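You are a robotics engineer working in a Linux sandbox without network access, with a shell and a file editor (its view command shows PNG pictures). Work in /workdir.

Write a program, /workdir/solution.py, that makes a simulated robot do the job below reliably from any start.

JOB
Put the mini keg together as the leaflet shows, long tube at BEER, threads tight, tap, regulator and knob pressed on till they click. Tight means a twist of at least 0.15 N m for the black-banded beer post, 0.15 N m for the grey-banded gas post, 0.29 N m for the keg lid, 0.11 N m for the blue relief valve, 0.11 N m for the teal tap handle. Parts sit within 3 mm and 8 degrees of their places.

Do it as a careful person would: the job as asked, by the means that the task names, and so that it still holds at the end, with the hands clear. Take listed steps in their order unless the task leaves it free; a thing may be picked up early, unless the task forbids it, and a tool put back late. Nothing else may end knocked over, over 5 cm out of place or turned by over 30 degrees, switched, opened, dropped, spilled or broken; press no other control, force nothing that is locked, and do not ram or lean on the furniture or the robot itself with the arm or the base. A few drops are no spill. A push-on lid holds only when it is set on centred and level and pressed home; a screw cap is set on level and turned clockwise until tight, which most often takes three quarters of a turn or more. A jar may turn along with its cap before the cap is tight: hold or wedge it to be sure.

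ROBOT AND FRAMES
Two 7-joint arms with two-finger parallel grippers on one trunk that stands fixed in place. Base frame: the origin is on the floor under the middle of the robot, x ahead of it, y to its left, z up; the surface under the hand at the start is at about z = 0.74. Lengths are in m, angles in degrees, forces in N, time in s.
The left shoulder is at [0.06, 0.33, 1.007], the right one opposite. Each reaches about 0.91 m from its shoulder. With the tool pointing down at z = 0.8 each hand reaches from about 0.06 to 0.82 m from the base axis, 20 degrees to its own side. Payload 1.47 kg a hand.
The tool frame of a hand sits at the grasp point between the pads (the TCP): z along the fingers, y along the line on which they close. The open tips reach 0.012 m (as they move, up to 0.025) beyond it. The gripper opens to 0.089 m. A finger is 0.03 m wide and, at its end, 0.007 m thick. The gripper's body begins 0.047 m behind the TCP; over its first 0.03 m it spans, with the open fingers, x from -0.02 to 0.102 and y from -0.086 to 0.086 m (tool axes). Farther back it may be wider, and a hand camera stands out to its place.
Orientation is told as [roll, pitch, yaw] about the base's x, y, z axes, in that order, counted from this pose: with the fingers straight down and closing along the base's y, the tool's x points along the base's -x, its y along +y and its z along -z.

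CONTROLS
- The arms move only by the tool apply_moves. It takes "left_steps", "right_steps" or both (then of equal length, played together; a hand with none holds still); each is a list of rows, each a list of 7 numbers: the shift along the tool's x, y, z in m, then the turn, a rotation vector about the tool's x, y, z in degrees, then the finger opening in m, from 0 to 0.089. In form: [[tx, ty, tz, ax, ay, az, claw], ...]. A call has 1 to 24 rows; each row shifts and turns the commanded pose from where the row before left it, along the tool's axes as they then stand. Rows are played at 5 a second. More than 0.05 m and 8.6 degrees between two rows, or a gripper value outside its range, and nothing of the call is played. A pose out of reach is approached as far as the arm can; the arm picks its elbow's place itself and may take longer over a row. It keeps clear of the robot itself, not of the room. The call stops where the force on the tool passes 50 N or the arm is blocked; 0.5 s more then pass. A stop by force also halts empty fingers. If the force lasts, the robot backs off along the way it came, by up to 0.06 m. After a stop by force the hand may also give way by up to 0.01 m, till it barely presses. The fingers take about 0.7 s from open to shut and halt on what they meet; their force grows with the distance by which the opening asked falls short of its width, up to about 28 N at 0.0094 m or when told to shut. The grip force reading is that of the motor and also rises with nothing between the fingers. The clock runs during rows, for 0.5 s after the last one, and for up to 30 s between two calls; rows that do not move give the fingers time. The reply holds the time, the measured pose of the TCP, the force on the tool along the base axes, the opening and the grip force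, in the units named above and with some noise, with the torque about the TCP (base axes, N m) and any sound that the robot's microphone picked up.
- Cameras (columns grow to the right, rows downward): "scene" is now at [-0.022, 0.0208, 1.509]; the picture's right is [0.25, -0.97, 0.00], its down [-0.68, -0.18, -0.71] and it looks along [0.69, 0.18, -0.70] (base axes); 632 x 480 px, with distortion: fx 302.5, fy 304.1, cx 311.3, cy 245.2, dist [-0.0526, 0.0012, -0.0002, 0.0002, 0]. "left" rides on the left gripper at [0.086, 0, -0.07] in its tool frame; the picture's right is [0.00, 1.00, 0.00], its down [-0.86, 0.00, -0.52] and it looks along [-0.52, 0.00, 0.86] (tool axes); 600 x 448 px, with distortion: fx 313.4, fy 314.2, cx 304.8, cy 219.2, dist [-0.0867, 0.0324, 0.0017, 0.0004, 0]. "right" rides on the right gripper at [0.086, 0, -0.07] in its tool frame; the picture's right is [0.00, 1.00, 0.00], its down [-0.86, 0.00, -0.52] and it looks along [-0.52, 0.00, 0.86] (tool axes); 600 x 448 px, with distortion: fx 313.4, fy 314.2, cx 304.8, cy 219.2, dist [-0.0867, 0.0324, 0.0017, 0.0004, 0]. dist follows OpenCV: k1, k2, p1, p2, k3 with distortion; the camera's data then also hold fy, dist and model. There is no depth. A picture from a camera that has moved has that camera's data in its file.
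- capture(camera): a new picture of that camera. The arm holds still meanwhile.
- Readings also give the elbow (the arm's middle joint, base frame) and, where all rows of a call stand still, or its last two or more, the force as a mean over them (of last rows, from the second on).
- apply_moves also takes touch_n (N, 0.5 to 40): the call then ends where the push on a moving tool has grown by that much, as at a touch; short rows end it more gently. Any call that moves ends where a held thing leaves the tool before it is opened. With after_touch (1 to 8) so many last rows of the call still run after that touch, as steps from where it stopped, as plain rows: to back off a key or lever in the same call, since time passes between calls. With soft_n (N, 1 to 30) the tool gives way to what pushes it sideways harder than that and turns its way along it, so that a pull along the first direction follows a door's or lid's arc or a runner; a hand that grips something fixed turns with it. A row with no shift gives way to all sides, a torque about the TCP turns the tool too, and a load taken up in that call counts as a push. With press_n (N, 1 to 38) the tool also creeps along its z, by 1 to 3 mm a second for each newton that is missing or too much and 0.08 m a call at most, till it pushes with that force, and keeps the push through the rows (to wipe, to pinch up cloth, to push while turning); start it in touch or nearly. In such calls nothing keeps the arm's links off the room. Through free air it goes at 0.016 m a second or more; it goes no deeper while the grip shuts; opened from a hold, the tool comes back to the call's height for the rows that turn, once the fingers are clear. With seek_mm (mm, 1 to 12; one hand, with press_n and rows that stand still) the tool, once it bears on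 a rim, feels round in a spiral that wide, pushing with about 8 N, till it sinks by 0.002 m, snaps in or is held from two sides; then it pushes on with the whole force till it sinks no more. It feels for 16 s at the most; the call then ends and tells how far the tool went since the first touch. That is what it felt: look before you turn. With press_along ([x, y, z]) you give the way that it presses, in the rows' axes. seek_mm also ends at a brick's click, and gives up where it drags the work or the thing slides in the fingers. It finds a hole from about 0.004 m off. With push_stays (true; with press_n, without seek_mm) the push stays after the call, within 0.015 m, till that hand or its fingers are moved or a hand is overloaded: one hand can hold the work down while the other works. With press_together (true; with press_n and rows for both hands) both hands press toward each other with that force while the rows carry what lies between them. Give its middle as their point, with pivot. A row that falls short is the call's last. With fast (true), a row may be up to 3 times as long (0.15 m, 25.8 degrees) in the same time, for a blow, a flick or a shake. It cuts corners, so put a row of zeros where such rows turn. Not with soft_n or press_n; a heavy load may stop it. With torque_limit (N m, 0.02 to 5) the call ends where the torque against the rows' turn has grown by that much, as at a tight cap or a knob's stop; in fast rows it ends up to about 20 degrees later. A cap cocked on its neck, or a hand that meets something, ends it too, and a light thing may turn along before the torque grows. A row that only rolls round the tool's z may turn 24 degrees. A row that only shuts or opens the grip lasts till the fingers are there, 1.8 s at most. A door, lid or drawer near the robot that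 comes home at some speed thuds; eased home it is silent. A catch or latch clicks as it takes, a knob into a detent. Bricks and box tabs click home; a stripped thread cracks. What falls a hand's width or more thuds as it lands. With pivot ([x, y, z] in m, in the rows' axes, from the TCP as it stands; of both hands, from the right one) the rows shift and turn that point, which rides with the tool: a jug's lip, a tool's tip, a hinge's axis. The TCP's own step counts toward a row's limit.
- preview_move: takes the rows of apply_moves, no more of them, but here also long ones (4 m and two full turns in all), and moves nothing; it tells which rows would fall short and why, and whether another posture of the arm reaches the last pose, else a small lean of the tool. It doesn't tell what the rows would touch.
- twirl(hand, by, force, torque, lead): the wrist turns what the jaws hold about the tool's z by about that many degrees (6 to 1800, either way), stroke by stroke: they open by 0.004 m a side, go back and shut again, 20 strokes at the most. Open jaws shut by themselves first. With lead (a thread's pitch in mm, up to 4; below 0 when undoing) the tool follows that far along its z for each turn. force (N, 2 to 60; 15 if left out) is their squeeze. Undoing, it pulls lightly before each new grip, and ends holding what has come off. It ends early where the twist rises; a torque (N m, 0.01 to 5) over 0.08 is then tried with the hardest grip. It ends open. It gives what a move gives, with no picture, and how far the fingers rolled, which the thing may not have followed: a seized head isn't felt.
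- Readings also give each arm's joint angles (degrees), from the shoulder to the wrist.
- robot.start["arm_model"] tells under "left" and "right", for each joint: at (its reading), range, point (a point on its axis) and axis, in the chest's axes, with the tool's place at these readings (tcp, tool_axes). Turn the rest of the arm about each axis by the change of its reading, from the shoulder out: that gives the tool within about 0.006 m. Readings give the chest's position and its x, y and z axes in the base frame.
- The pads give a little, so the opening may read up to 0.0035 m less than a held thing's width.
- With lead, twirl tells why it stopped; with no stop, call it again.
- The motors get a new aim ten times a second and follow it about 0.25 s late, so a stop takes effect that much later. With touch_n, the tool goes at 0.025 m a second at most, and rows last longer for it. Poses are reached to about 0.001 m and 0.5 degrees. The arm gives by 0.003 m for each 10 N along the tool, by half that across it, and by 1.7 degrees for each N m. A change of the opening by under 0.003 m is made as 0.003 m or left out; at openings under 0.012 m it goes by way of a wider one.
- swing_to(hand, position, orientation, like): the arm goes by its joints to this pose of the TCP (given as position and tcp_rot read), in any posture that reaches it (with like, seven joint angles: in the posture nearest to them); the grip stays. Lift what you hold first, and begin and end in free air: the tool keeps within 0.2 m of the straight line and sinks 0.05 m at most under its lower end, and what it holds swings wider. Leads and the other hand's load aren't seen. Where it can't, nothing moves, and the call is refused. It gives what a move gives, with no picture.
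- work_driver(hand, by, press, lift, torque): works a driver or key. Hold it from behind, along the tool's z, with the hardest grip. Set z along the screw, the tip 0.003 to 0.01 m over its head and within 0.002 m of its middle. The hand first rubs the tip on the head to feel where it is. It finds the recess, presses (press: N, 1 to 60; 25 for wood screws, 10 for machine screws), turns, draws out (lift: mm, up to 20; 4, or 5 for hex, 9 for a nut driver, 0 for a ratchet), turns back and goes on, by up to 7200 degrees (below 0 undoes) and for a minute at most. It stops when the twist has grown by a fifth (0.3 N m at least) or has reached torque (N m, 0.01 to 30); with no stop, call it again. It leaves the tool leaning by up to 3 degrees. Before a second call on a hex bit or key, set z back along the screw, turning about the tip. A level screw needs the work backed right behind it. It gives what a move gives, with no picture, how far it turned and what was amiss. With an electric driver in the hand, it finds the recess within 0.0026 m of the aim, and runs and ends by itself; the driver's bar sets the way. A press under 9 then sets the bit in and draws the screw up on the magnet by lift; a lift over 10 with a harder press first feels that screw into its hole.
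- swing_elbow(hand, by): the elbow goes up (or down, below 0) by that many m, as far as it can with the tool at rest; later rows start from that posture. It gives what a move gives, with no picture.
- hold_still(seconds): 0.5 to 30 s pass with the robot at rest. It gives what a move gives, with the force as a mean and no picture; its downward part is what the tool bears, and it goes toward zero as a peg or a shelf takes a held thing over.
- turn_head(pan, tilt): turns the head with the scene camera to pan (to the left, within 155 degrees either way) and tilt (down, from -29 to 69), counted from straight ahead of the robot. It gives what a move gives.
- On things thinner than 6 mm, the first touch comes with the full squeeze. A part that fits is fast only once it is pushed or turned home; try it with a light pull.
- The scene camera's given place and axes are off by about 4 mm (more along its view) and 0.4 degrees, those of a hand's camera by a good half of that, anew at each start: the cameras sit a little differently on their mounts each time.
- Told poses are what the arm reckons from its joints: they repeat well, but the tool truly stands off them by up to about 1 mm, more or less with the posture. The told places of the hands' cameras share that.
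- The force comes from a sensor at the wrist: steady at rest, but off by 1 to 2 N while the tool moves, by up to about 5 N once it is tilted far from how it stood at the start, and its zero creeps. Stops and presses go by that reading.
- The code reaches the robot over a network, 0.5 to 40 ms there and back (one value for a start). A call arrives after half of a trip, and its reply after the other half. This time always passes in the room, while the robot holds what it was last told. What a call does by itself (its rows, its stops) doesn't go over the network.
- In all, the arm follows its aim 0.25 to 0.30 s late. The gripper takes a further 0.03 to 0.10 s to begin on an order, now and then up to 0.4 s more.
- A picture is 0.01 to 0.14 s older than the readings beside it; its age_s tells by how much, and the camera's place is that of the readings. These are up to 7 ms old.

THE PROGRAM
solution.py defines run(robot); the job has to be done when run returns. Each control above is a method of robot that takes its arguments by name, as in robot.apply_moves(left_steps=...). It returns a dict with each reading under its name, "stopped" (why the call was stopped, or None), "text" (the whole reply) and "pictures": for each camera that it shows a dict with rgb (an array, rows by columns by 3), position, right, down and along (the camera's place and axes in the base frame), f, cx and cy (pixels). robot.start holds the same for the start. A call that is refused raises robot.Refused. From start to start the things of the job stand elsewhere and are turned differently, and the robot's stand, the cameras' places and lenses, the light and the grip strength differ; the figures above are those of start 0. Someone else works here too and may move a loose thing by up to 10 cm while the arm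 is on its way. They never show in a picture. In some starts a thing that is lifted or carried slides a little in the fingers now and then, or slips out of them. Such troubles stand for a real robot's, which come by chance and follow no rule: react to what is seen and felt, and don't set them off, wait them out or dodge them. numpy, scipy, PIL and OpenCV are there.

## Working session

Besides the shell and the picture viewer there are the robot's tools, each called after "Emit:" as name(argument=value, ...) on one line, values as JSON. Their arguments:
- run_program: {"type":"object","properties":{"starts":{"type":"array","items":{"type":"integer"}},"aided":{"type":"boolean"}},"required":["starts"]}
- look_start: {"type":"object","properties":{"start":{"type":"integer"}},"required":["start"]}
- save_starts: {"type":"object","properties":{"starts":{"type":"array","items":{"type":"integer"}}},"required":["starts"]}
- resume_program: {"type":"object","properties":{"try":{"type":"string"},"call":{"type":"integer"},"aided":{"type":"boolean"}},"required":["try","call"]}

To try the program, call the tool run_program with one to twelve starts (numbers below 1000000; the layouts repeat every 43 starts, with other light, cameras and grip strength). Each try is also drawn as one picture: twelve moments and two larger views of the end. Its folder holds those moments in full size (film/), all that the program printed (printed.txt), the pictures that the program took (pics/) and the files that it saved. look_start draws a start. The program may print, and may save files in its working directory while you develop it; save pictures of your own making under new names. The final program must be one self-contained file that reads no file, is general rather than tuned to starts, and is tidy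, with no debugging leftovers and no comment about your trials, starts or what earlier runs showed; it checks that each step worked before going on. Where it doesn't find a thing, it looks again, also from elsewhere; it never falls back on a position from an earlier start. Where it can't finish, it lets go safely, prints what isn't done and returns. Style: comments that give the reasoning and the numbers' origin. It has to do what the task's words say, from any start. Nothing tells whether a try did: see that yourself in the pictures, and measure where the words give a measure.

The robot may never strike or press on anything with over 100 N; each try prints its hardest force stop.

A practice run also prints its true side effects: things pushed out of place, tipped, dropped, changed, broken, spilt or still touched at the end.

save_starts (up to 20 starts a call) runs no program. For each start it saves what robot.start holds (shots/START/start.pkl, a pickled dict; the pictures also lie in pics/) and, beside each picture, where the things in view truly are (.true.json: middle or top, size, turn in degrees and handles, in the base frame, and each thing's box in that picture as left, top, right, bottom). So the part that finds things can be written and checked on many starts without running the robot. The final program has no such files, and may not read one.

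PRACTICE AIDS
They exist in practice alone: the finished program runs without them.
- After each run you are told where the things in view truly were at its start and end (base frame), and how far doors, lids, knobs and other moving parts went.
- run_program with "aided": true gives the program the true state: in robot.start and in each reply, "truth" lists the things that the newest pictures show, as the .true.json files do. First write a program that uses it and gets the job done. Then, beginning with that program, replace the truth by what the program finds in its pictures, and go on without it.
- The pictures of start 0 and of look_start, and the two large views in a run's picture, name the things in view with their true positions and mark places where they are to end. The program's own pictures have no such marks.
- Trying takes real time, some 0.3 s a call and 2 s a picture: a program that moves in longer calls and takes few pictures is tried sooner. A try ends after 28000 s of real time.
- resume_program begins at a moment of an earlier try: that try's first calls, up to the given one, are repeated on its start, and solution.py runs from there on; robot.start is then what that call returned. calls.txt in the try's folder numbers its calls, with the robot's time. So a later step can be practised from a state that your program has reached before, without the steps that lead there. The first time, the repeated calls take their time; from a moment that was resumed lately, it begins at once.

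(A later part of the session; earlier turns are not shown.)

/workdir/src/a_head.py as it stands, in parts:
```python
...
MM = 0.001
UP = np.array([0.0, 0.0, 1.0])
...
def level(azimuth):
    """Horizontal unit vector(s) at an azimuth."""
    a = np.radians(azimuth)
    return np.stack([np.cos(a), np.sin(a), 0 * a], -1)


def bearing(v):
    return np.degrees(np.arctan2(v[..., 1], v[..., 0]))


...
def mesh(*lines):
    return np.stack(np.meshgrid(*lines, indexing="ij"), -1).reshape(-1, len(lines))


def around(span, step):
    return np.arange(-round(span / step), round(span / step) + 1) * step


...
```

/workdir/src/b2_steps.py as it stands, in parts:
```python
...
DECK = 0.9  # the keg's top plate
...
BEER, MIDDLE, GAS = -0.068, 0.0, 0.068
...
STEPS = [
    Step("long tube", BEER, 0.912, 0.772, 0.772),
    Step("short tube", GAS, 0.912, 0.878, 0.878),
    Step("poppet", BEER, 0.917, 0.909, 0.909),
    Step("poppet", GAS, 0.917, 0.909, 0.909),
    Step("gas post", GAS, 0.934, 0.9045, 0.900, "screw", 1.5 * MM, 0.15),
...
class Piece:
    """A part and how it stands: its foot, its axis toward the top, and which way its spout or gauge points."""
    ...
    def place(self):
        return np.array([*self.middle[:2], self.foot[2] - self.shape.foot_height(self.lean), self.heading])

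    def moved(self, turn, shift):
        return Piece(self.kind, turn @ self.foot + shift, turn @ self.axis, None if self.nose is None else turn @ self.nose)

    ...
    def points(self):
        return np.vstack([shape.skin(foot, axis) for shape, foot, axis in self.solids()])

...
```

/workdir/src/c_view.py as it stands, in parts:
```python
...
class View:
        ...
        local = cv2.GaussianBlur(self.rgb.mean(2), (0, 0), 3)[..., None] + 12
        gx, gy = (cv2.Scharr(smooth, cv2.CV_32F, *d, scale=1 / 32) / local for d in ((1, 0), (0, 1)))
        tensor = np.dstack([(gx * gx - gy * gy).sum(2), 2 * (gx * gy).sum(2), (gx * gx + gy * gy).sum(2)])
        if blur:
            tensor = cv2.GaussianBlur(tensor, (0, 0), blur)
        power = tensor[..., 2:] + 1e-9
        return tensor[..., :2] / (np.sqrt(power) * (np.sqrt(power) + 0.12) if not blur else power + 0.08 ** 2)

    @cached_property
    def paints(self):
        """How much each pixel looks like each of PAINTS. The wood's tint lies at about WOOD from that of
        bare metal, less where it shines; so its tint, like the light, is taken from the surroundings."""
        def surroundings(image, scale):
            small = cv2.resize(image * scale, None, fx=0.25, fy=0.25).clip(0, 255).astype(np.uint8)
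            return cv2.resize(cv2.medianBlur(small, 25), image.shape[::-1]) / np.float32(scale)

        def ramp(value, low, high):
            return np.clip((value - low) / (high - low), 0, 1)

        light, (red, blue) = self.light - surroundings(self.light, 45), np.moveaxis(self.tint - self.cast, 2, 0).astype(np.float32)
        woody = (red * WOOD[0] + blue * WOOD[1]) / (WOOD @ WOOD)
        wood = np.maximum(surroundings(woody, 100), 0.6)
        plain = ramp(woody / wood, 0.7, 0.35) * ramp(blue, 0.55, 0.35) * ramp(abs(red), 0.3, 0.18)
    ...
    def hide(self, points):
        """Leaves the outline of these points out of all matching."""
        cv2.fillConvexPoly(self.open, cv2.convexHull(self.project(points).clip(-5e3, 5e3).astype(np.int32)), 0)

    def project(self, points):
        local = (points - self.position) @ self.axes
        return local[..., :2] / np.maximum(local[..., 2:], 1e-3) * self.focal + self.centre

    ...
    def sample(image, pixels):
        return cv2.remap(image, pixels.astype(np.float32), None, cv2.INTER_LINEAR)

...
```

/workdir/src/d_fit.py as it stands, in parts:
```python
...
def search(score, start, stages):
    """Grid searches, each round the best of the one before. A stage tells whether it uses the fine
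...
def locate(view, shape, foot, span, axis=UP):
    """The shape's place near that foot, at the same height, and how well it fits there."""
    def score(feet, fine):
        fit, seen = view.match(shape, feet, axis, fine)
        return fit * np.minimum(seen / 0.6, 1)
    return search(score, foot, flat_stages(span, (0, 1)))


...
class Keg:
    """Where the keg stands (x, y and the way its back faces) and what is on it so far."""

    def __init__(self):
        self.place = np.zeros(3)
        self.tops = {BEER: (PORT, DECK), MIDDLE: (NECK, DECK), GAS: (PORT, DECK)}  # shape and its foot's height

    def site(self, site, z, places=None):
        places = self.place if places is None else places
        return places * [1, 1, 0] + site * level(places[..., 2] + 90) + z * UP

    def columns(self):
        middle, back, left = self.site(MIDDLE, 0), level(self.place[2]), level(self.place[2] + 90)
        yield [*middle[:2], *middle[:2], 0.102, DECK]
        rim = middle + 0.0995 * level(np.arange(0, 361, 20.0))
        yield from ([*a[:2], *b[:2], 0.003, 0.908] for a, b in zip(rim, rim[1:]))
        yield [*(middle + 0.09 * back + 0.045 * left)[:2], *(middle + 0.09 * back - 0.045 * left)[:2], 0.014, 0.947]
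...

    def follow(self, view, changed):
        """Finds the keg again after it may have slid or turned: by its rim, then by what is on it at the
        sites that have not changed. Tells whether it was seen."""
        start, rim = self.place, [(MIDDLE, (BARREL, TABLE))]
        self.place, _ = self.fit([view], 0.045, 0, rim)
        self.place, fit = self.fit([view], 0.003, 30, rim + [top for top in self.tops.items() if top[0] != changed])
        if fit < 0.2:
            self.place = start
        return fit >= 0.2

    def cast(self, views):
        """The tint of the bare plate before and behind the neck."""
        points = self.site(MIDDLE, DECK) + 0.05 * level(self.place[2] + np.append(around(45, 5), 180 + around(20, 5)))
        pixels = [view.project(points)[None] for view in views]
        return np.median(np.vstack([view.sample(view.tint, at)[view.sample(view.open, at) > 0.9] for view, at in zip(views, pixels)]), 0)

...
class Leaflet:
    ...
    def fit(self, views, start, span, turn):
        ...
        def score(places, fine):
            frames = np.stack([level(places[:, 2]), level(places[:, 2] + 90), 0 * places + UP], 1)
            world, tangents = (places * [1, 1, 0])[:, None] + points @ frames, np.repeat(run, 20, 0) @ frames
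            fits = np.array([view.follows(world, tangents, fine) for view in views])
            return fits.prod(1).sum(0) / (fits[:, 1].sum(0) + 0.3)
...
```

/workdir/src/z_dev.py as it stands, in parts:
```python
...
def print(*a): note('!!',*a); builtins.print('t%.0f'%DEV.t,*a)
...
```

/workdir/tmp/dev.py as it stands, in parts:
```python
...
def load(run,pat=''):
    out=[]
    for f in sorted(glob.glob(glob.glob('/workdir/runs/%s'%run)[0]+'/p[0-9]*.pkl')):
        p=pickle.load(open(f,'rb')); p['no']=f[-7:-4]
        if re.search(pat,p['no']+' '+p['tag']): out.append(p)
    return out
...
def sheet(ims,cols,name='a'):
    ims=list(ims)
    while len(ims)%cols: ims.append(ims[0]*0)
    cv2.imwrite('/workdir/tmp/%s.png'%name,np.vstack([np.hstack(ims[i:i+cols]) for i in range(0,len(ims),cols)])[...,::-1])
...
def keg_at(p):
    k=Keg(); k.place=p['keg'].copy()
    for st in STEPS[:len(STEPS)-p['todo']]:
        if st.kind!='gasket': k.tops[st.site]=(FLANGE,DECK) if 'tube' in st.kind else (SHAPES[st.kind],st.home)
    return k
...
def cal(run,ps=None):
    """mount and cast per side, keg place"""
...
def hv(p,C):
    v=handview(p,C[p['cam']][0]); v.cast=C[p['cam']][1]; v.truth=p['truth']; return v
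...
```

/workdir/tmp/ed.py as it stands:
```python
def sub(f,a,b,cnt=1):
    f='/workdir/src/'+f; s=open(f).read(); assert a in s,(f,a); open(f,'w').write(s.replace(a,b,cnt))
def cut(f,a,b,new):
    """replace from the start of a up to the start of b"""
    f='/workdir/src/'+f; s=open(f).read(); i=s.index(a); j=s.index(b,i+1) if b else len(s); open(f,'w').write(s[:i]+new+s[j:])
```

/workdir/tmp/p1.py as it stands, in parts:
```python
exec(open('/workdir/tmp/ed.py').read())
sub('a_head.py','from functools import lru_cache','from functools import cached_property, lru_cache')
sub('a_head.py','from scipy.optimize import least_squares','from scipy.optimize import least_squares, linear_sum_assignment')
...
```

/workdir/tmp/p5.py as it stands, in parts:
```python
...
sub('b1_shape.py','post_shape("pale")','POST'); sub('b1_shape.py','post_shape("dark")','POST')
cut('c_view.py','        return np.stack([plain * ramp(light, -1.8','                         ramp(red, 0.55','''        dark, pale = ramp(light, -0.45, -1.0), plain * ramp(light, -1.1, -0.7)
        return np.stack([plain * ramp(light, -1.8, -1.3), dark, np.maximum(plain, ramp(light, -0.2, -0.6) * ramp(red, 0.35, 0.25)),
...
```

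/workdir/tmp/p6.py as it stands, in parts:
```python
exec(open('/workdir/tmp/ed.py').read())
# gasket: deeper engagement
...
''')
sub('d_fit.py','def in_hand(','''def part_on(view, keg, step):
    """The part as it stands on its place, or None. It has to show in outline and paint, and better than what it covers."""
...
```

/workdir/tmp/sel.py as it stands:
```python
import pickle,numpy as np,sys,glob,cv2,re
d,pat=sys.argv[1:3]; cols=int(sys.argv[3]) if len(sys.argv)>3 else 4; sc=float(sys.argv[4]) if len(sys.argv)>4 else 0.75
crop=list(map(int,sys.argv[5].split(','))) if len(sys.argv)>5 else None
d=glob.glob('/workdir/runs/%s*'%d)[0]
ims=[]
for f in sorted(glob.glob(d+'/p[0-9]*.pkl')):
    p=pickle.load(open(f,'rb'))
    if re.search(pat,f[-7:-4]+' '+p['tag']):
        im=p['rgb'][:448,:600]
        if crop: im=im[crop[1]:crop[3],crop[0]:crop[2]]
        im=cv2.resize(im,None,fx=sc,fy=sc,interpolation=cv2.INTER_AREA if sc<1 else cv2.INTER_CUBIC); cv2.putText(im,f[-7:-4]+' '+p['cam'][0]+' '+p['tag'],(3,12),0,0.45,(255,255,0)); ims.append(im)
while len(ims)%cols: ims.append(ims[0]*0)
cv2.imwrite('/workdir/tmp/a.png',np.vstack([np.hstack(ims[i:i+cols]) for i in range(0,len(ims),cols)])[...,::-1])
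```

View /workdir/tmp/a.png

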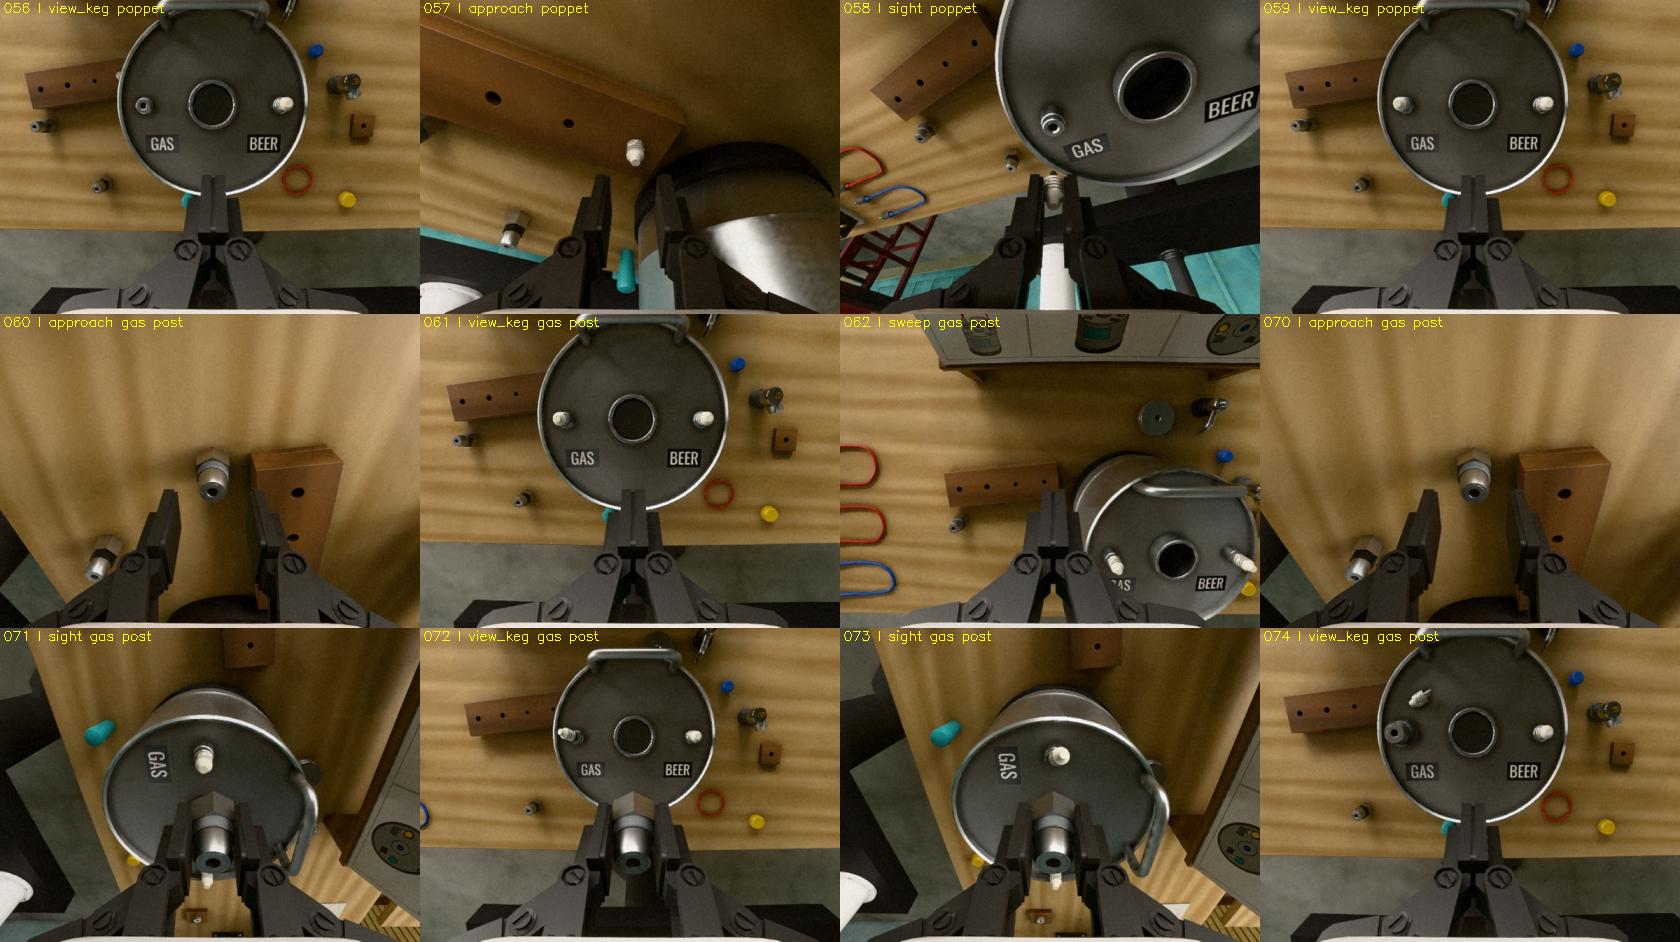

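```bash
cd /workdir; grep -H -B1 'left the tool' runs/0*/log.txt | grep -E 'left the tool' | cut -c1-210; ls -d runs/02[2-7]_* | wc -l
```

```text
runs/024_start11/log.txt:#108 t174.3 l fly n24  0.6497 0.1656 1.0082 h-173.6 t-0.1 F0.7,0.1,0.3  g0.0/22 q3=25 q7=-151 row 3: the held thing left the tool
runs/024_start11/log.txt:#134 t209.6 l fly n7  0.6453 0.1897 1.0162 h90.1 t-5.2 F0.2,0.4,-0.4  g0.0/21 q3=8 q7=102 row 2: the held thing left the tool
runs/024_start11/log.txt:#160 t244.4 l fly n8  0.6430 0.1954 0.9841 h82.4 t-4.9 F0.2,0.3,0.4  g0.0/22 q3=28 q7=100 row 1: the held thing left the tool
runs/024_start11/log.txt:#188 t281.1 l fly n8  0.6416 0.1969 1.0080 h89.8 t-4.9 F0.2,0.1,0.4  g0.0/22 q3=34 q7=109 row 3: the held thing left the tool
runs/024_start11/log.txt:#216 t317.8 l fly n8  0.6390 0.2152 1.0094 h89.9 t0.2 F0.3,0.2,0.4  g0.0/22 q3=39 q7=112 row 3: the held thing left the tool
runs/024_start11/log.txt:#244 t355.0 l fly n10  0.6322 0.2429 1.0157 h82.7 t0.2 F0.1,0.4,0.0  g0.0/22 q3=10 q7=94 row 3: the held thing left the tool
runs/024_start2/log.txt:#141 t231.1 l rise n2  0.6518 -0.1164 0.9831 h-87.1 t25.1 F-0.9,0.8,-0.4  g0.0/23 q3=29 q7=-53 row 2: the held thing left the tool
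runs/024_start26/log.txt:#316 t435.2 r fly n19  0.7181 -0.2065 0.9962 h43.8 t9.9 F-0.5,0.0,0.1  g0.0/19 q3=12 q7=-33 row 11: the held thing left the tool heard: thud
runs/024_start6/log.txt:#425 t679.0 r rise n2  0.5741 -0.2858 0.8190 h88.2 t0.0 F-0.2,-0.2,0.5  g0.0/18 q3=-1 q7=-84 row 2: the held thing left the tool
runs/024_start9/log.txt:#385 t498.7 r fly n15  0.5710 -0.2872 0.8110 h22.5 t-0.2 F0.1,-0.3,-0.2  g0.0/19 q3=2 q7=-17 row 1: the held thing left the tool
runs/026_start19/log.txt:#90 t167.9 r fly n24  0.5221 -0.2812 0.9146 h97.6 t55.0 F0.2,-2.3,0.5  g0.0/21 q3=-6 q7=-137 row 4: the held thing left the tool stops so far: 1, the hardest at 50 N
runs/027_start19/log.txt:#120 t240.0 l rise n2  0.7096 0.0473 0.8003 h136.3 t0.0 F-0.1,-0.5,-1.0  g0.0/22 q3=36 q7=171 row 2: the held thing left the tool
runs/027_start5/log.txt:#341 t626.1 r fly n16  0.4413 -0.2567 0.9917 h45.0 t-4.9 F0.6,0.7,0.2  g0.0/3 q3=18 q7=-36 row 6: the held thing left the tool heard: thud
24
```

```bash
cd /workdir; awk '/== plan short tube/{f=1;n++} f{print} n==3{exit}' runs/027_start19/log.txt | grep -v -E '^stock|sweep' | cut -c1-200 | grep -v -E 'h-?0.[0-9] t2[12]' | head -60; python3 tmp/sel.py 027_start19 'approach short|sight short' 4 0.7
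```

```text
== plan short tube left cost 7.9 tilt -85 width 14 pick [  0.7094   0.049    0.7661 134.3305   0.    ] place [  0.5554   0.2105   0.7661 296.6934   0.    ]
#116 t234.8 l fly n15 fast=1.0 0.7092 0.0494 0.8047 h134.5 t0.0 F-0.1,-0.5,-0.6  g28.0/0 q3=38 q7=170 
#117   pic 035 approach short tube
      confirm lying [ 0.3 -0.2  0.7] heading -44 lean 85 -131.0 85
#118 t237.6 l descend n10 touch_=5.0 0.7096 0.0477 0.7654 h136.3 t0.0 F0.0,-0.5,-0.6  g28.0/0 q3=36 q7=172 
#119 t238.7 l grasp n1  0.7097 0.0478 0.7655 h136.3 t0.0 F-0.1,-0.5,-0.7  g13.2/28 q3=36 q7=172 
#120 t240.0 l rise n2  0.7096 0.0473 0.8003 h136.3 t0.0 F-0.1,-0.5,-1.0  g0.0/22 q3=36 q7=171 row 2: the held thing left the tool
!! short tube: the short tube slipped out
#121 t241.0 l let_go n1  0.7096 0.0472 0.8003 h136.3 t0.0 F0.0,-0.6,-0.8  g12.0/0 q3=36 q7=171 
#122 t242.1 l rise n3  0.7093 0.0474 0.8405 h136.3 t0.0 F-0.1,-0.5,-0.8  g12.0/0 q3=36 q7=170 
#123 t245.5 l fly n14 fast=1.0 0.4881 -0.1046 1.0348 h-0.2 t20.1 F0.0,-0.6,-0.9  g0.0/22 q3=65 q7=73 
#124   pic 036 view_keg short tube
      keg [ 0.5499 -0.0986 -0.02  ] err [-0.1  1.4] yaw -90.0
      CHECK short tube None [0.24 0.77 0.38]
#125 t246.8 l swing_elbow n0 by=0.3 0.4886 -0.1045 1.0347 h-0.1 t20.0 F0.0,-0.7,-0.6  g0.0/23 q3=45 q7=66 
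#135 t259.1 l fly n14 fast=1.0 0.3411 0.5801 1.1010 h29.8 t0.1 F-0.2,-0.6,-0.5  g0.0/23 q3=-39 q7=4 
!! LYING short tube [0.734, 0.034, 0.745] 85 found
== plan short tube left cost 11.9 tilt -110 width 14 pick [  0.7329   0.0379   0.7701 148.0835 -25.    ] place [  0.3808  -0.0182   0.7701  62.5297 -25.    ]
#147 t285.2 r fly n11 fast=1.0 0.3395 -0.5804 1.1005 h-29.9 t0.1 F0.2,0.1,0.5  g0.0/22 q3=-21 q7=-5 
#148 t289.8 l fly n20 fast=1.0 0.7335 0.0378 0.8091 h147.9 t-25.1 F0.0,-1.0,-1.0  g28.0/0 q3=-10 q7=155 
#149   pic 045 approach short tube
      confirm lying [-0.7  1.3  0.7] heading -31 lean 85 70.0 85
#150 t292.4 l descend n10 touch_=5.0 0.7333 0.0354 0.7708 h148.9 t-25.0 F0.0,-0.9,-1.0  g28.0/0 q3=-10 q7=155 
#151 t293.6 l grasp n1  0.7333 0.0354 0.7709 h148.9 t-25.0 F0.1,-0.9,-1.0  g8.0/28 q3=-10 q7=155 
!! short tube: the fingers shut to 8 mm
#152 t294.6 l let_go n1  0.7333 0.0354 0.7709 h148.9 t-25.0 F0.1,-1.0,-1.0  g19.6/0 q3=-10 q7=155 
#153 t295.7 l rise n3  0.7327 0.0355 0.8099 h148.9 t-25.0 F0.0,-1.0,-1.0  g19.6/0 q3=-12 q7=156 
#154 t300.3 l fly n20 fast=1.0 0.4890 -0.0990 1.0347 h0.1 t20.1 F0.2,-1.0,-1.2  g0.0/23 q3=3 q7=58 
#155   pic 046 view_keg short tube
      keg [ 0.5478 -0.0986  1.98  ] err [-2.2  1.4] yaw -90.0
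      CHECK short tube None [0.24 0.77 0.38]
#164 t311.0 l fly n14 fast=1.0 0.3391 0.5807 1.1001 h30.0 t0.0 F-0.1,-0.9,-0.8  g0.0/22 q3=-37 q7=3 
!! LYING short tube [0.734, 0.035, 0.745] 85 found
== plan short tube left cost 11.5 tilt -110 width 14 pick [  0.7334   0.0379   0.7701 147.0835 -25.    ] place [  0.3808  -0.0182   0.7701  62.5297 -25.    ]
```

View /workdir/tmp/a.png

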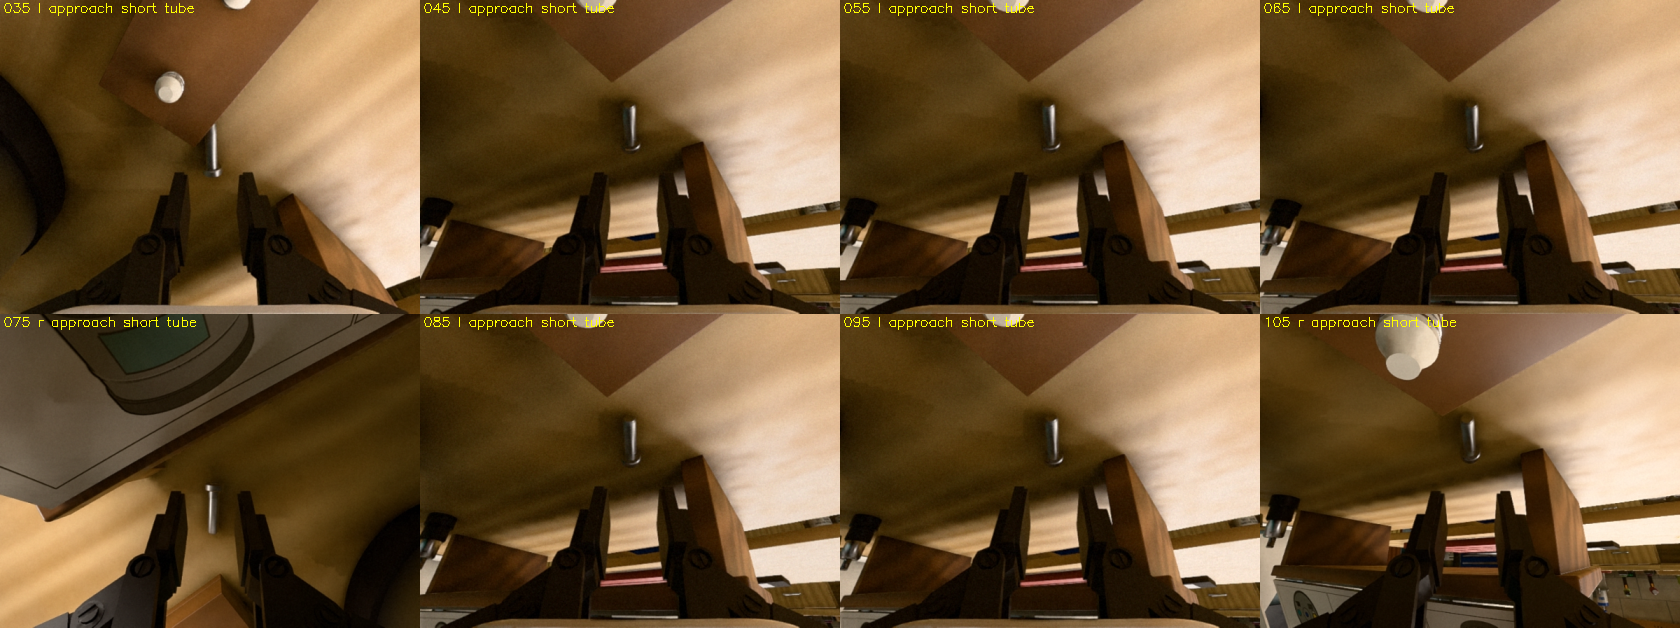

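```bash
cd /workdir; cat > tmp/t44.py <<'EOF'
exec(open('/workdir/tmp/dev.py').read())
ims=[]
for run in ['027_start2','027_start5','027_start13','027_start19']:
    C=cal(run); k=Keg(); k.place=C['keg']
    ps=load(run,'first_look')
    for p in ps[:3]:
        v=hv(p,C)
        g=mesh(np.arange(0.11,-0.11,-0.0006),np.arange(0.11,-0.11,-0.0006)); n=int(len(g)**.5)
        P=k.site(MIDDLE,DECK)+g[:,:1]*level(k.place[2])+g[:,1:]*level(k.place[2]+90)
        im=cv2.remap(v.rgb,v.project(P).reshape(n,n,2).astype(np.float32),None,cv2.INTER_LINEAR).clip(0,255).astype(np.uint8)
        for a in np.arange(-0.1,0.11,0.02):
            q=int((0.11-a)/0.0006); im[q,::6]=(255,255,0); im[::6,q]=(255,255,0)
        ims.append(im)
    for t in ps[0]['truth']+load(run,'sweep')[5]['truth']+load(run,'sweep')[1]['truth']:
        if t['name'] in('tube stand','valve rest') and run=='027_start2': print(t)
sheet(ims,4)
EOF
python3 tmp/t44.py
```

```text
{'name': 'tube stand', 'centre': [0.683, 0.235, 0.754], 'size': [0.19, 0.06, 0.028], 'yaw': -101.0, 'tilt': 0, 'foot_top_z': [0.74, 0.768]}
{'name': 'valve rest', 'centre': [0.62, -0.32, 0.745], 'size': [0.04, 0.04, 0.01], 'yaw': -90.0, 'tilt': 0, 'foot_top_z': [0.74, 0.75]}
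```

View /workdir/tmp/a.png

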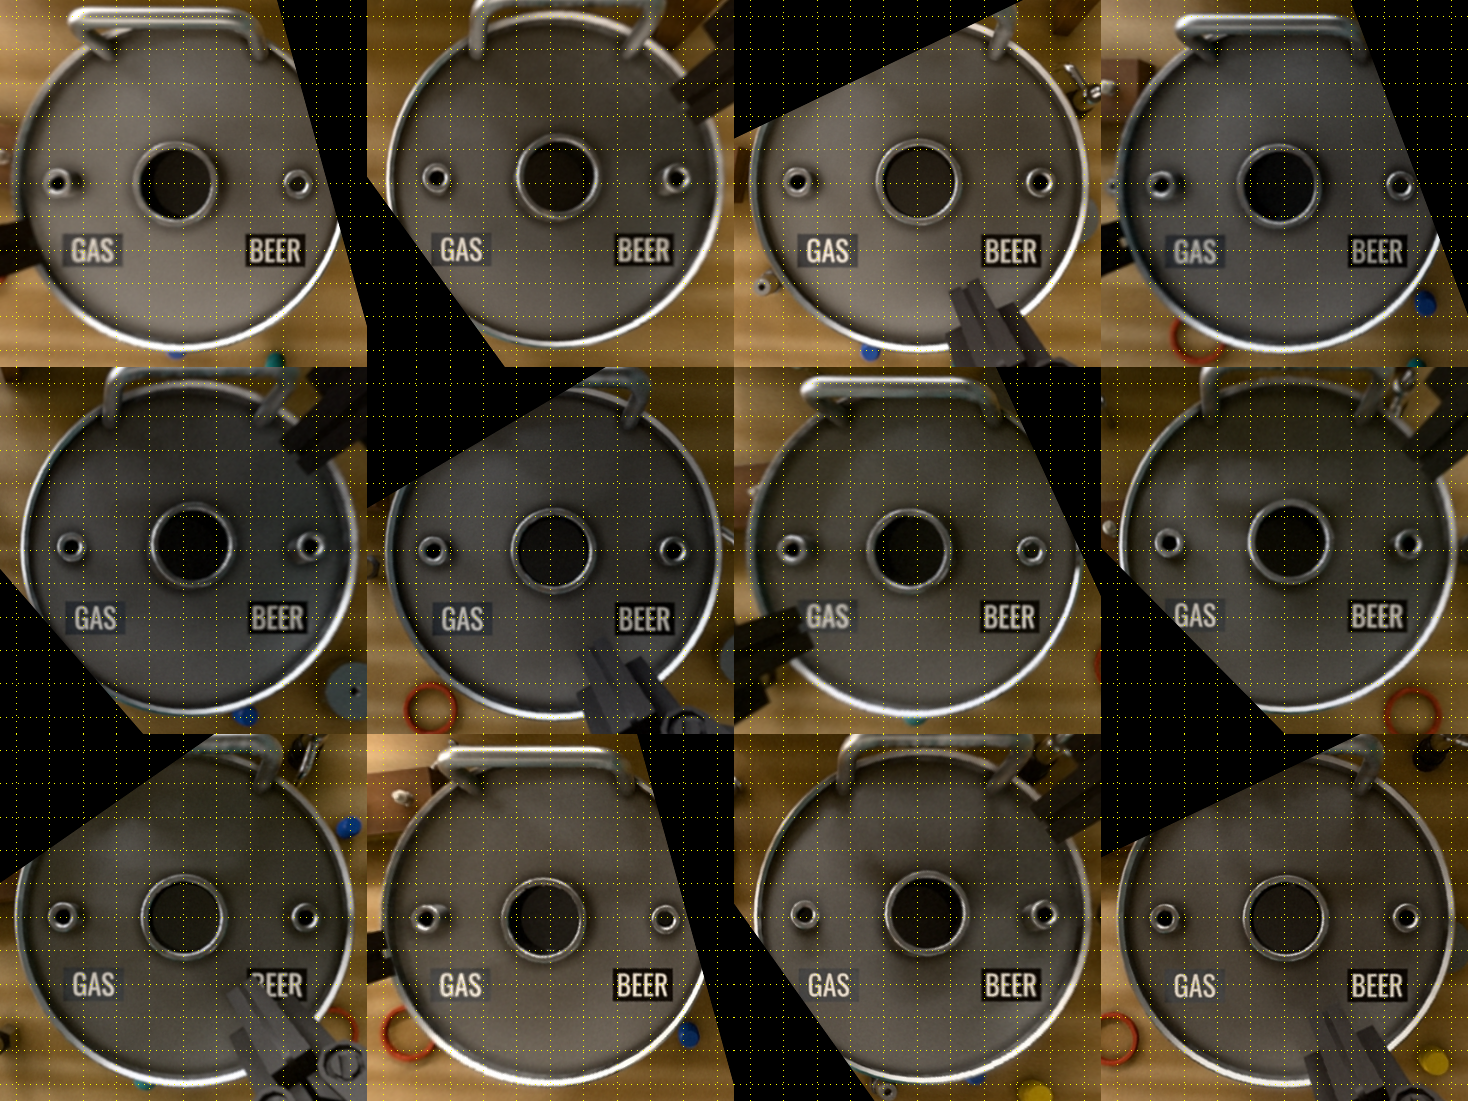

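```bash
cd /workdir; cp -r src src_v27; cat > tmp/e1.py <<'EOF'
exec(open('/workdir/tmp/ed.py').read())
sub('d_fit.py','''    """Where the keg stands (x, y and the way its back faces) and what is on it so far."""

    def __init__(self):
        self.place = np.zeros(3)
''','''    """Where the keg stands (x, y and the way its back faces) and what is on it so far."""
    # Points over its two labels, which are 36 by 20 mm. Nothing ever covers both, so it is followed by them.
    LABELS = np.vstack([mesh(around(0.011, 1.1 * MM), around(0.019, 1.2 * MM), [0]) + [-0.04, side * 0.055, 0] for side in (-1, 1)])

    def __init__(self):
        self.place = np.zeros(3)
        self.lettering = None  # how the labels look
''')
cut('d_fit.py','    def follow(self, view, changed):','    def cast(self, views):','''    def labels(self, view, places, every=1):
        """What the picture shows where the labels would be for each place, and how much of it is in view."""
        pixels = view.project(self.site(MIDDLE, DECK, places)[:, None] + self.LABELS[::every] @ level_frames(places[:, 2]))
        return view.sample(view.detail, pixels), view.sample(view.open, pixels)

    def learn(self, views):
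        looks, shown = np.moveaxis([self.labels(view, self.place[None]) for view in views], 1, 0)
        self.lettering = ((looks * shown).sum(0) / (shown.sum(0) + 0.1))[0]

    def follow(self, view, span, turn):
        """Finds the keg again within that span and turn, by the correlation of its labels with how they
        looked at first. That is about 0.9 at the right place, and under 0.5 anywhere else. Tells whether it was seen."""
        def score(places, fine):
            scores, every = [], 1 if fine else 5
            for chunk in np.array_split(places, len(places) // 2000 + 1):
                (look, shown), known = self.labels(view, chunk, every), self.lettering[::every]
                power = np.maximum(shown @ known ** 2, 0.3 * known @ known) * ((shown * look ** 2).sum(1) + 1e-6)
                scores.append((shown * look) @ known / np.sqrt(power))
            return np.concatenate(scores)
        place, fit = search(score, self.place, [(False, (span, 1.5 * MM), (span, 1.5 * MM), (turn, 1.5))] + [
            (True, (3 * step * MM, step * MM), (3 * step * MM, step * MM), (min(turn, 3 * step), step)) for step in (0.45, 0.12)])
        self.seen = fit
        if fit > 0.6:
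            self.place = place
        return fit > 0.6

''')
sub('a_head.py','''def bearing(v):''','''def level_frames(azimuths):
    """For each azimuth, the rows ahead, left and up."""
    return np.stack([level(azimuths), level(azimuths + 90), level(azimuths) * 0 + UP], 1)


def bearing(v):''')
sub('d_fit.py','frames = np.stack([level(places[:, 2]), level(places[:, 2] + 90), 0 * places + UP], 1)','frames = level_frames(places[:, 2])')
sub('c_view.py','''    @cached_property
    def paints(self):''','''    @cached_property
    def detail(self):
        """The light without its slow changes."""
        return self.light - cv2.GaussianBlur(self.light, (0, 0), 6)

    @cached_property
    def paints(self):''')
EOF
python3 tmp/e1.py; cat > tmp/t45.py <<'EOF'
exec(open('/workdir/tmp/dev.py').read())
for run in sum((runs(a) for a in sys.argv[2:]),[]):
    C=cal(run); ps=load(run); k0=Keg(); k0.place=C['keg'].copy()
    k0.learn([hv(p,C) for p in ps if 'first_look' in p['tag']])
    last=k0.place.copy(); out=[]
    for p in ps:
        if not re.search(sys.argv[1],p['tag']): continue
        k=keg_at(p); k.lettering=k0.lettering; v=hv(p,C)
        if p['held']:
            kind,foot,axis,nose=p['held']; v.hide(Piece(kind,foot,axis,nose).moved(v.hand[1],v.hand[0]).points())
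        t=[t for t in p['truth'] or [] if t['name']=='mini keg']
        tr=np.array([*t[0]['centre'][:2],t[0]['yaw']+90]) if t else last
        last=tr
        if 'sight' in p['tag']:
            k.place=tr+[0.002,-0.002,0]; ok=k.follow(v,0.006,0); a=k.place.copy(); s=k.seen
            st=STEPS[13-p['todo']]; shape,z=k.tops[st.site]
            pl,f=k.fit([v],0.003,0); foot,f2=locate(v,shape,k.site(st.site,z),0.003)
            out.append('%s %s %.2f L%s F%s %.2f S%s %.2f'%(p['no'],st.kind[:6],s,((a-tr)*1000).round(1)[:2],((pl-tr)*1000).round(1)[:2],f,((foot-k.site(st.site,z,tr))*1000).round(1)[:2],f2))
        else:
            k.place=tr+[0.02,-0.02,12]; t0=time.time(); ok=k.follow(v,0.045,30); s=k.seen; a=k.place.copy(); dt=time.time()-t0
            k.place=tr+[0.012,0,0]; k.follow(v,0.006,4.5); w=k.seen
            out.append('%s %.2f %s wrong %.2f %.0fs'%(p['no'],s,((a-tr)*[1000,1000,1]).round(1),w,dt))
    print(run); print('\n'.join(out))
EOF
python3 tmp/t45.py view_keg 027_start5 027_start13 | paste - - ; python3 tmp/t45.py sight '027*' | paste - -
```

```text
027_start5	018 0.98 [-0.3  1.2  0. ] wrong 0.37 2s
037 0.98 [-0.2  1.2 -0.1] wrong 0.36 2s	056 0.98 [-0.1  1.2  0. ] wrong 0.36 2s
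059 0.99 [-0.2  1.3  0. ] wrong 0.35 2s	062 0.97 [-0.7  1.7 -0.4] wrong 0.36 2s
064 0.98 [-0.6  1.7 -0.4] wrong 0.37 2s	084 0.98 [-0.2  1.7  0.2] wrong 0.73 2s
087 0.98 [-0.2  1.6  0.3] wrong 0.74 2s	089 0.98 [-0.8  0.7  0.2] wrong 0.36 2s
091 0.98 [-0.6  0.4  0.2] wrong 0.36 2s	110 0.92 [-1.2  0.4  0.2] wrong 0.33 2s
113 0.98 [-0.3  0.6  0.1] wrong 0.73 2s	124 0.98 [-0.9 -0.1 -0.1] wrong 0.35 2s
135 0.93 [-1.2 -0.1 -0.1] wrong 0.32 2s	137 0.98 [-0.9  0.2  0. ] wrong 0.34 2s
148 0.98 [-1.   0.1 -0.1] wrong 0.35 2s	159 0.93 [-1.   0.2 -0.1] wrong 0.34 2s
162 0.98 [-0.3  0.2  0.3] wrong 0.72 2s	027_start13
018 0.98 [0.1 0.7 0. ] wrong 0.76 2s	037 0.98 [-0.1  1.   0.1] wrong 0.76 2s
056 0.98 [0.1 1.  0. ] wrong 0.75 3s	059 0.98 [-0.4  1.3  0. ] wrong 0.37 3s
061 0.98 [0.4 1.4 0. ] wrong 0.76 3s	072 0.97 [-0.2  0.9  0.1] wrong 0.74 3s
074 0.98 [-0.1  1.2  0.2] wrong 0.74 3s	078 0.98 [-0.4  0.9  0.4] wrong 0.72 3s
081 0.98 [-0.4  1.   0.3] wrong 0.72 3s	082 0.98 [-0.2  1.  -0.1] wrong 0.37 2s
086 0.96 [ 0.6  0.7 -0.4] wrong 0.77 3s	089 0.96 [ 0.6  1.  -0.4] wrong 0.76 3s
092 0.96 [ 0.7  0.7 -0.4] wrong 0.76 3s	095 0.95 [ 0.3  1.2 -0.3] wrong 0.74 3s
099 0.96 [ 1.2  0.7 -0.1] wrong 0.78 3s	102 0.96 [ 1.2  0.4 -0.1] wrong 0.78 3s
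027_start13	017 long t 0.96 L[-0.1  1. ] F[1.  0.6] 0.55 S[1.  0.6] 0.63
036 short  0.95 L[-0.2  0.3] F[0.9 0.3] 0.46 S[1.  0.3] 0.59	055 poppet 0.97 L[-0.9  1.4] F[-0.2 -0.1] 0.43 S[0.6 0.9] 0.47
058 poppet 0.93 L[-0.6  0.3] F[0.1 0.3] 0.45 S[0.2 0.4] 0.56	071 gas po 0.70 L[0.1 0.2] F[ 1.2 -1. ] 0.42 S[ 1.5 -0.7] 0.57
073 gas po 0.71 L[0.1 0.2] F[1.2 2.4] 0.19 S[0.9 2.5] 0.15	076 beer p 0.96 L[-0.4  1. ] F[0.3 0.2] 0.40 S[0.8 0. ] 0.57
080 gasket 0.94 L[-0.3  0.6] F[0.1 0.2] 0.36 S[0.8 0.3] 0.60	084 lid 0.87 L[0.5 0.4] F[1.6 0.4] 0.41 S[ 0.3 -0.3] 0.68
088 valve 0.86 L[0.5 0.2] F[ 1.6 -0.2] 0.36 S[ 1.5 -0.3] 0.55	091 tap 0.93 L[0.8 1.2] F[1.6 0.5] 0.41 S[0.8 0.1] 0.49
094 regula 0.94 L[-0.4  0.2] F[ 0.3 -0.6] 0.41 S[0.9 0.5] 0.44	097 handle 0.00 L[ 2. -2.] F[0.9 0.6] 0.36 S[0.5 0.4] 0.32
101 knob 0.40 L[ 2. -2.] F[ 1.2 -1.3] 0.43 S[2.  0.2] 0.49	027_start19
017 long t 0.89 L[-0.1  2.3] F[0.7 1.9] 0.39 S[0.8 1.9] 0.59	027_start2
017 long t 0.42 L[ 2. -2.] F[0.5 1.4] 0.46 S[0.2 1.8] 0.60	036 short  0.68 L[-0.1  0.9] F[-0.1  0.9] 0.47 S[-0.3  0.7] 0.60
047 short  0.26 L[ 2. -2.] F[0.5 1. ] 0.37 S[0.8 1.2] 0.46	049 short  0.98 L[-1.   0.1] F[0.1 0.8] 0.47 S[0.6 1.1] 0.57
050 short  0.98 L[-0.9  0.1] F[0.2 1.2] 0.47 S[0.8 1.3] 0.55	069 poppet 0.39 L[ 2. -2.] F[0.9 1. ] 0.36 S[1.5 0.9] 0.43
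072 poppet 0.95 L[-1.   0.9] F[0.5 0.9] 0.42 S[1.2 1.1] 0.55	075 gas po 0.77 L[-0.4  0.1] F[-0.   1.9] 0.20 S[0.2 2. ] 0.50
094 beer p 0.26 L[ 2. -2.] F[ 2.8 -0.5] 0.34 S[ 2.9 -0.5] 0.52	098 gasket 0.72 L[-1.2  0.2] F[-0.1 -0.6] 0.39 S[0.4 0.7] 0.61
101 lid 0.97 L[0.1 0.2] F[0.1 0.6] 0.41 S[0.1 0.9] 0.68	105 valve 0.86 L[-0.1  0.7] F[0.7 0.4] 0.30 S[0.8 0.5] 0.39
108 tap 0.91 L[-0.3  1.7] F[0.4 0.6] 0.37 S[-0.3 -0.3] 0.42	121 regula 0.96 L[-0.6  0.6] F[ 0.2 -0.1] 0.42 S[0.7 0.2] 0.38
140 handle 0.91 L[-0.4  1.8] F[0.4 0.7] 0.43 S[0.2 0.4] 0.51	145 knob 0.84 L[0.1 0.6] F[ 0.9 -0.6] 0.44 S[0.7 0.1] 0.44
027_start5	017 long t 0.96 L[-0.7  2.1] F[0.8 0.9] 0.54 S[0.5 1.2] 0.66
036 short  0.62 L[0.1 0.7] F[ 0.1 -0.8] 0.44 S[ 0.2 -0.6] 0.62	055 poppet 0.98 L[-0.6  2.1] F[0.9 0.9] 0.37 S[1.1 0.1] 0.45
058 poppet 0.92 L[-0.6  0.4] F[0.1 0. ] 0.40 S[0.9 0.6] 0.45	061 gas po 0.66 L[-0.2  0.6] F[ 0.9 -0.6] 0.41 S[ 0.8 -0.5] 0.59
063 gas po 0.65 L[-0.3  0.7] F[-0.7 -1.6] 0.39 S[-1.  -1.3] 0.61	082 beer p 0.92 L[-1.1  2.7] F[-0.   1.6] 0.39 S[-0.4  1.2] 0.49
086 gasket 0.93 L[0.3 0.8] F[0.3 0.1] 0.36 S[1.4 0.3] 0.59	109 tap 0.92 L[0.3 0.9] F[-0.5  0.2] 0.25 S[0.5 0.6] 0.44
111 tap 0.96 L[0.6 1. ] F[-0.1  0.3] 0.22 S[ 0.8 -0.1] 0.47	112 tap 0.95 L[0.4 0.8] F[-0. -0.] 0.23 S[ 0.4 -0. ] 0.48
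123 tap 0.94 L[-1.3  0.7] F[-0.6 -0.4] 0.26 S[-0.6 -0.6] 0.40	134 tap 0.95 L[-1.3  0.8] F[-0.2 -0.7] 0.24 S[-0.4 -0.7] 0.39
136 tap 0.97 L[-1.2  0.6] F[-0.8 -0.6] 0.27 S[-1.8 -0.6] 0.39	147 tap 0.94 L[-0.8  0.9] F[-0.1 -0.2] 0.24 S[-0.2 -0.4] 0.42
158 tap 0.97 L[-0.6  0.8] F[-0.2 -0.3] 0.25 S[ 0.1 -0.7] 0.45	160 tap 0.91 L[-0.7  0.9] F[ 0.  -0.6] 0.23 S[ 0.  -0.6] 0.41
161 tap 0.92 L[-0.7  0.9] F[ 0.4 -0.6] 0.23 S[ 0.  -0.6] 0.42	
```

```bash
cd /workdir; cat > tmp/t46.py <<'EOF'
exec(open('/workdir/tmp/dev.py').read())
for run in sum((runs(a) for a in sys.argv[1:]),[]):
    C=cal(run); ps=load(run); k0=Keg(); k0.place=C['keg'].copy()
    k0.learn([hv(p,C) for p in ps if 'first_look' in p['tag']])
    print(run,k0.place)
    for p in ps:
        if not re.search('first_look|view_keg (long|short|pop)',p['tag']): continue
        k=keg_at(p); k.lettering=k0.lettering; v=hv(p,C); k.place=k0.place.copy(); k.follow(v,0.004,3)
        o=[]
        for site,(shape,z) in k.tops.items():
            foot,f=locate(v,shape,k.site(site,z),0.003); o.append('%s %.2f'%(((foot-k.site(site,z))*1000).round(1)[:2],f))
        print(p['no'],p['cam'][0],p['tag'][:14],'L',((k.place-k0.place)*[1000,1000,1]).round(1),*o)
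EOF
python3 tmp/t46.py 027_start5 027_start13
```

```text
027_start5 [ 0.5501 -0.0493 -0.0929]
002 r first_look lon L [-0.1  0.   0. ] [ 0.1 -0.9] 0.69 [ 1.1 -0.7] 0.65 [ 0.6 -1.1] 0.61
003 r first_look lon L [ 0.2 -0.6  0.1] [-0.7  0.2] 0.66 [0.1 0.3] 0.68 [-0.5  0.3] 0.61
004 r first_look lon L [-0.4 -0.7  0. ] [0.  0.2] 0.63 [ 0.2 -0.2] 0.69 [ 0.1 -0.9] 0.68
009 l first_look lon L [ 0.7  0.2 -0.1] [-0.2 -0.6] 0.60 [-0.2  0.3] 0.65 [-0.6 -0.8] 0.69
010 l first_look lon L [-0.3  0.  -0.1] [0.5 0.5] 0.62 [0.4 0.4] 0.66 [0.2 0. ] 0.67
011 l first_look lon L [-0.1  0.6  0. ] [ 0.  -0.5] 0.67 [-0.5 -1.2] 0.70 [ 0.1 -0.5] 0.71
018 l view_keg long  L [-0.3  0.4  0. ] [ 0.5 -0.8] 0.57 [0.4 0.1] 0.69 [ 0.4 -0.4] 0.65
037 l view_keg short L [-0.3  0.6  0. ] [0.9 0.3] 0.50 [0.7 0.2] 0.70 [0.3 1.8] 0.51
056 l view_keg poppe L [-0.1  0.4  0. ] [ 1.1 -2.9] 0.46 [0.8 0.3] 0.71 [1.  0.3] 0.54
059 l view_keg poppe L [-0.3  0.7  0.1] [ 1.5 -1.4] 0.56 [0.4 0. ] 0.66 [1.6 3.1] 0.43
027_start13 [0.6005 0.0508 0.004 ]
002 r first_look lon L [ 0.7  0.  -0.2] [ 0.3 -0.6] 0.68 [1.3 0.1] 0.63 [ 0.8 -1.1] 0.63
003 r first_look lon L [ 1.2 -0.4 -0.2] [-0.1  0.3] 0.61 [0.3 0.6] 0.68 [-0.1  0.2] 0.60
004 r first_look lon L [ 0.  -0.4 -0.1] [ 0.7 -0.1] 0.62 [1.2 0.3] 0.67 [0.9 0. ] 0.65
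009 l first_look lon L [-0.2  0.3  0. ] [-0.1 -0.4] 0.63 [0.7 0.4] 0.63 [-0.1 -0.9] 0.62
010 l first_look lon L [-0.4 -0.3  0. ] [0.4 0.8] 0.58 [0.8 0.5] 0.68 [0.2 0.2] 0.73
011 l first_look lon L [-0.4  0.2  0.1] [ 0.2 -0.2] 0.62 [ 0.  -0.9] 0.71 [ 0.6 -0.4] 0.67
018 l view_keg long  L [-0.4 -0.2 -0.1] [ 0.  -0.2] 0.53 [0.9 0.8] 0.68 [ 0.3 -0.3] 0.65
037 l view_keg short L [-0.6  0.1  0.1] [0.8 0.7] 0.53 [0.5 0.3] 0.72 [0.1 1.3] 0.51
056 l view_keg poppe L [-0.4  0.1  0. ] [ 1.4 -2.9] 0.44 [0.4 0.2] 0.69 [ 0.5 -0.4] 0.48
059 l view_keg poppe L [-0.9  0.4  0. ] [ 1.3 -1. ] 0.56 [0.8 0.7] 0.69 [1.5 3.3] 0.47
```

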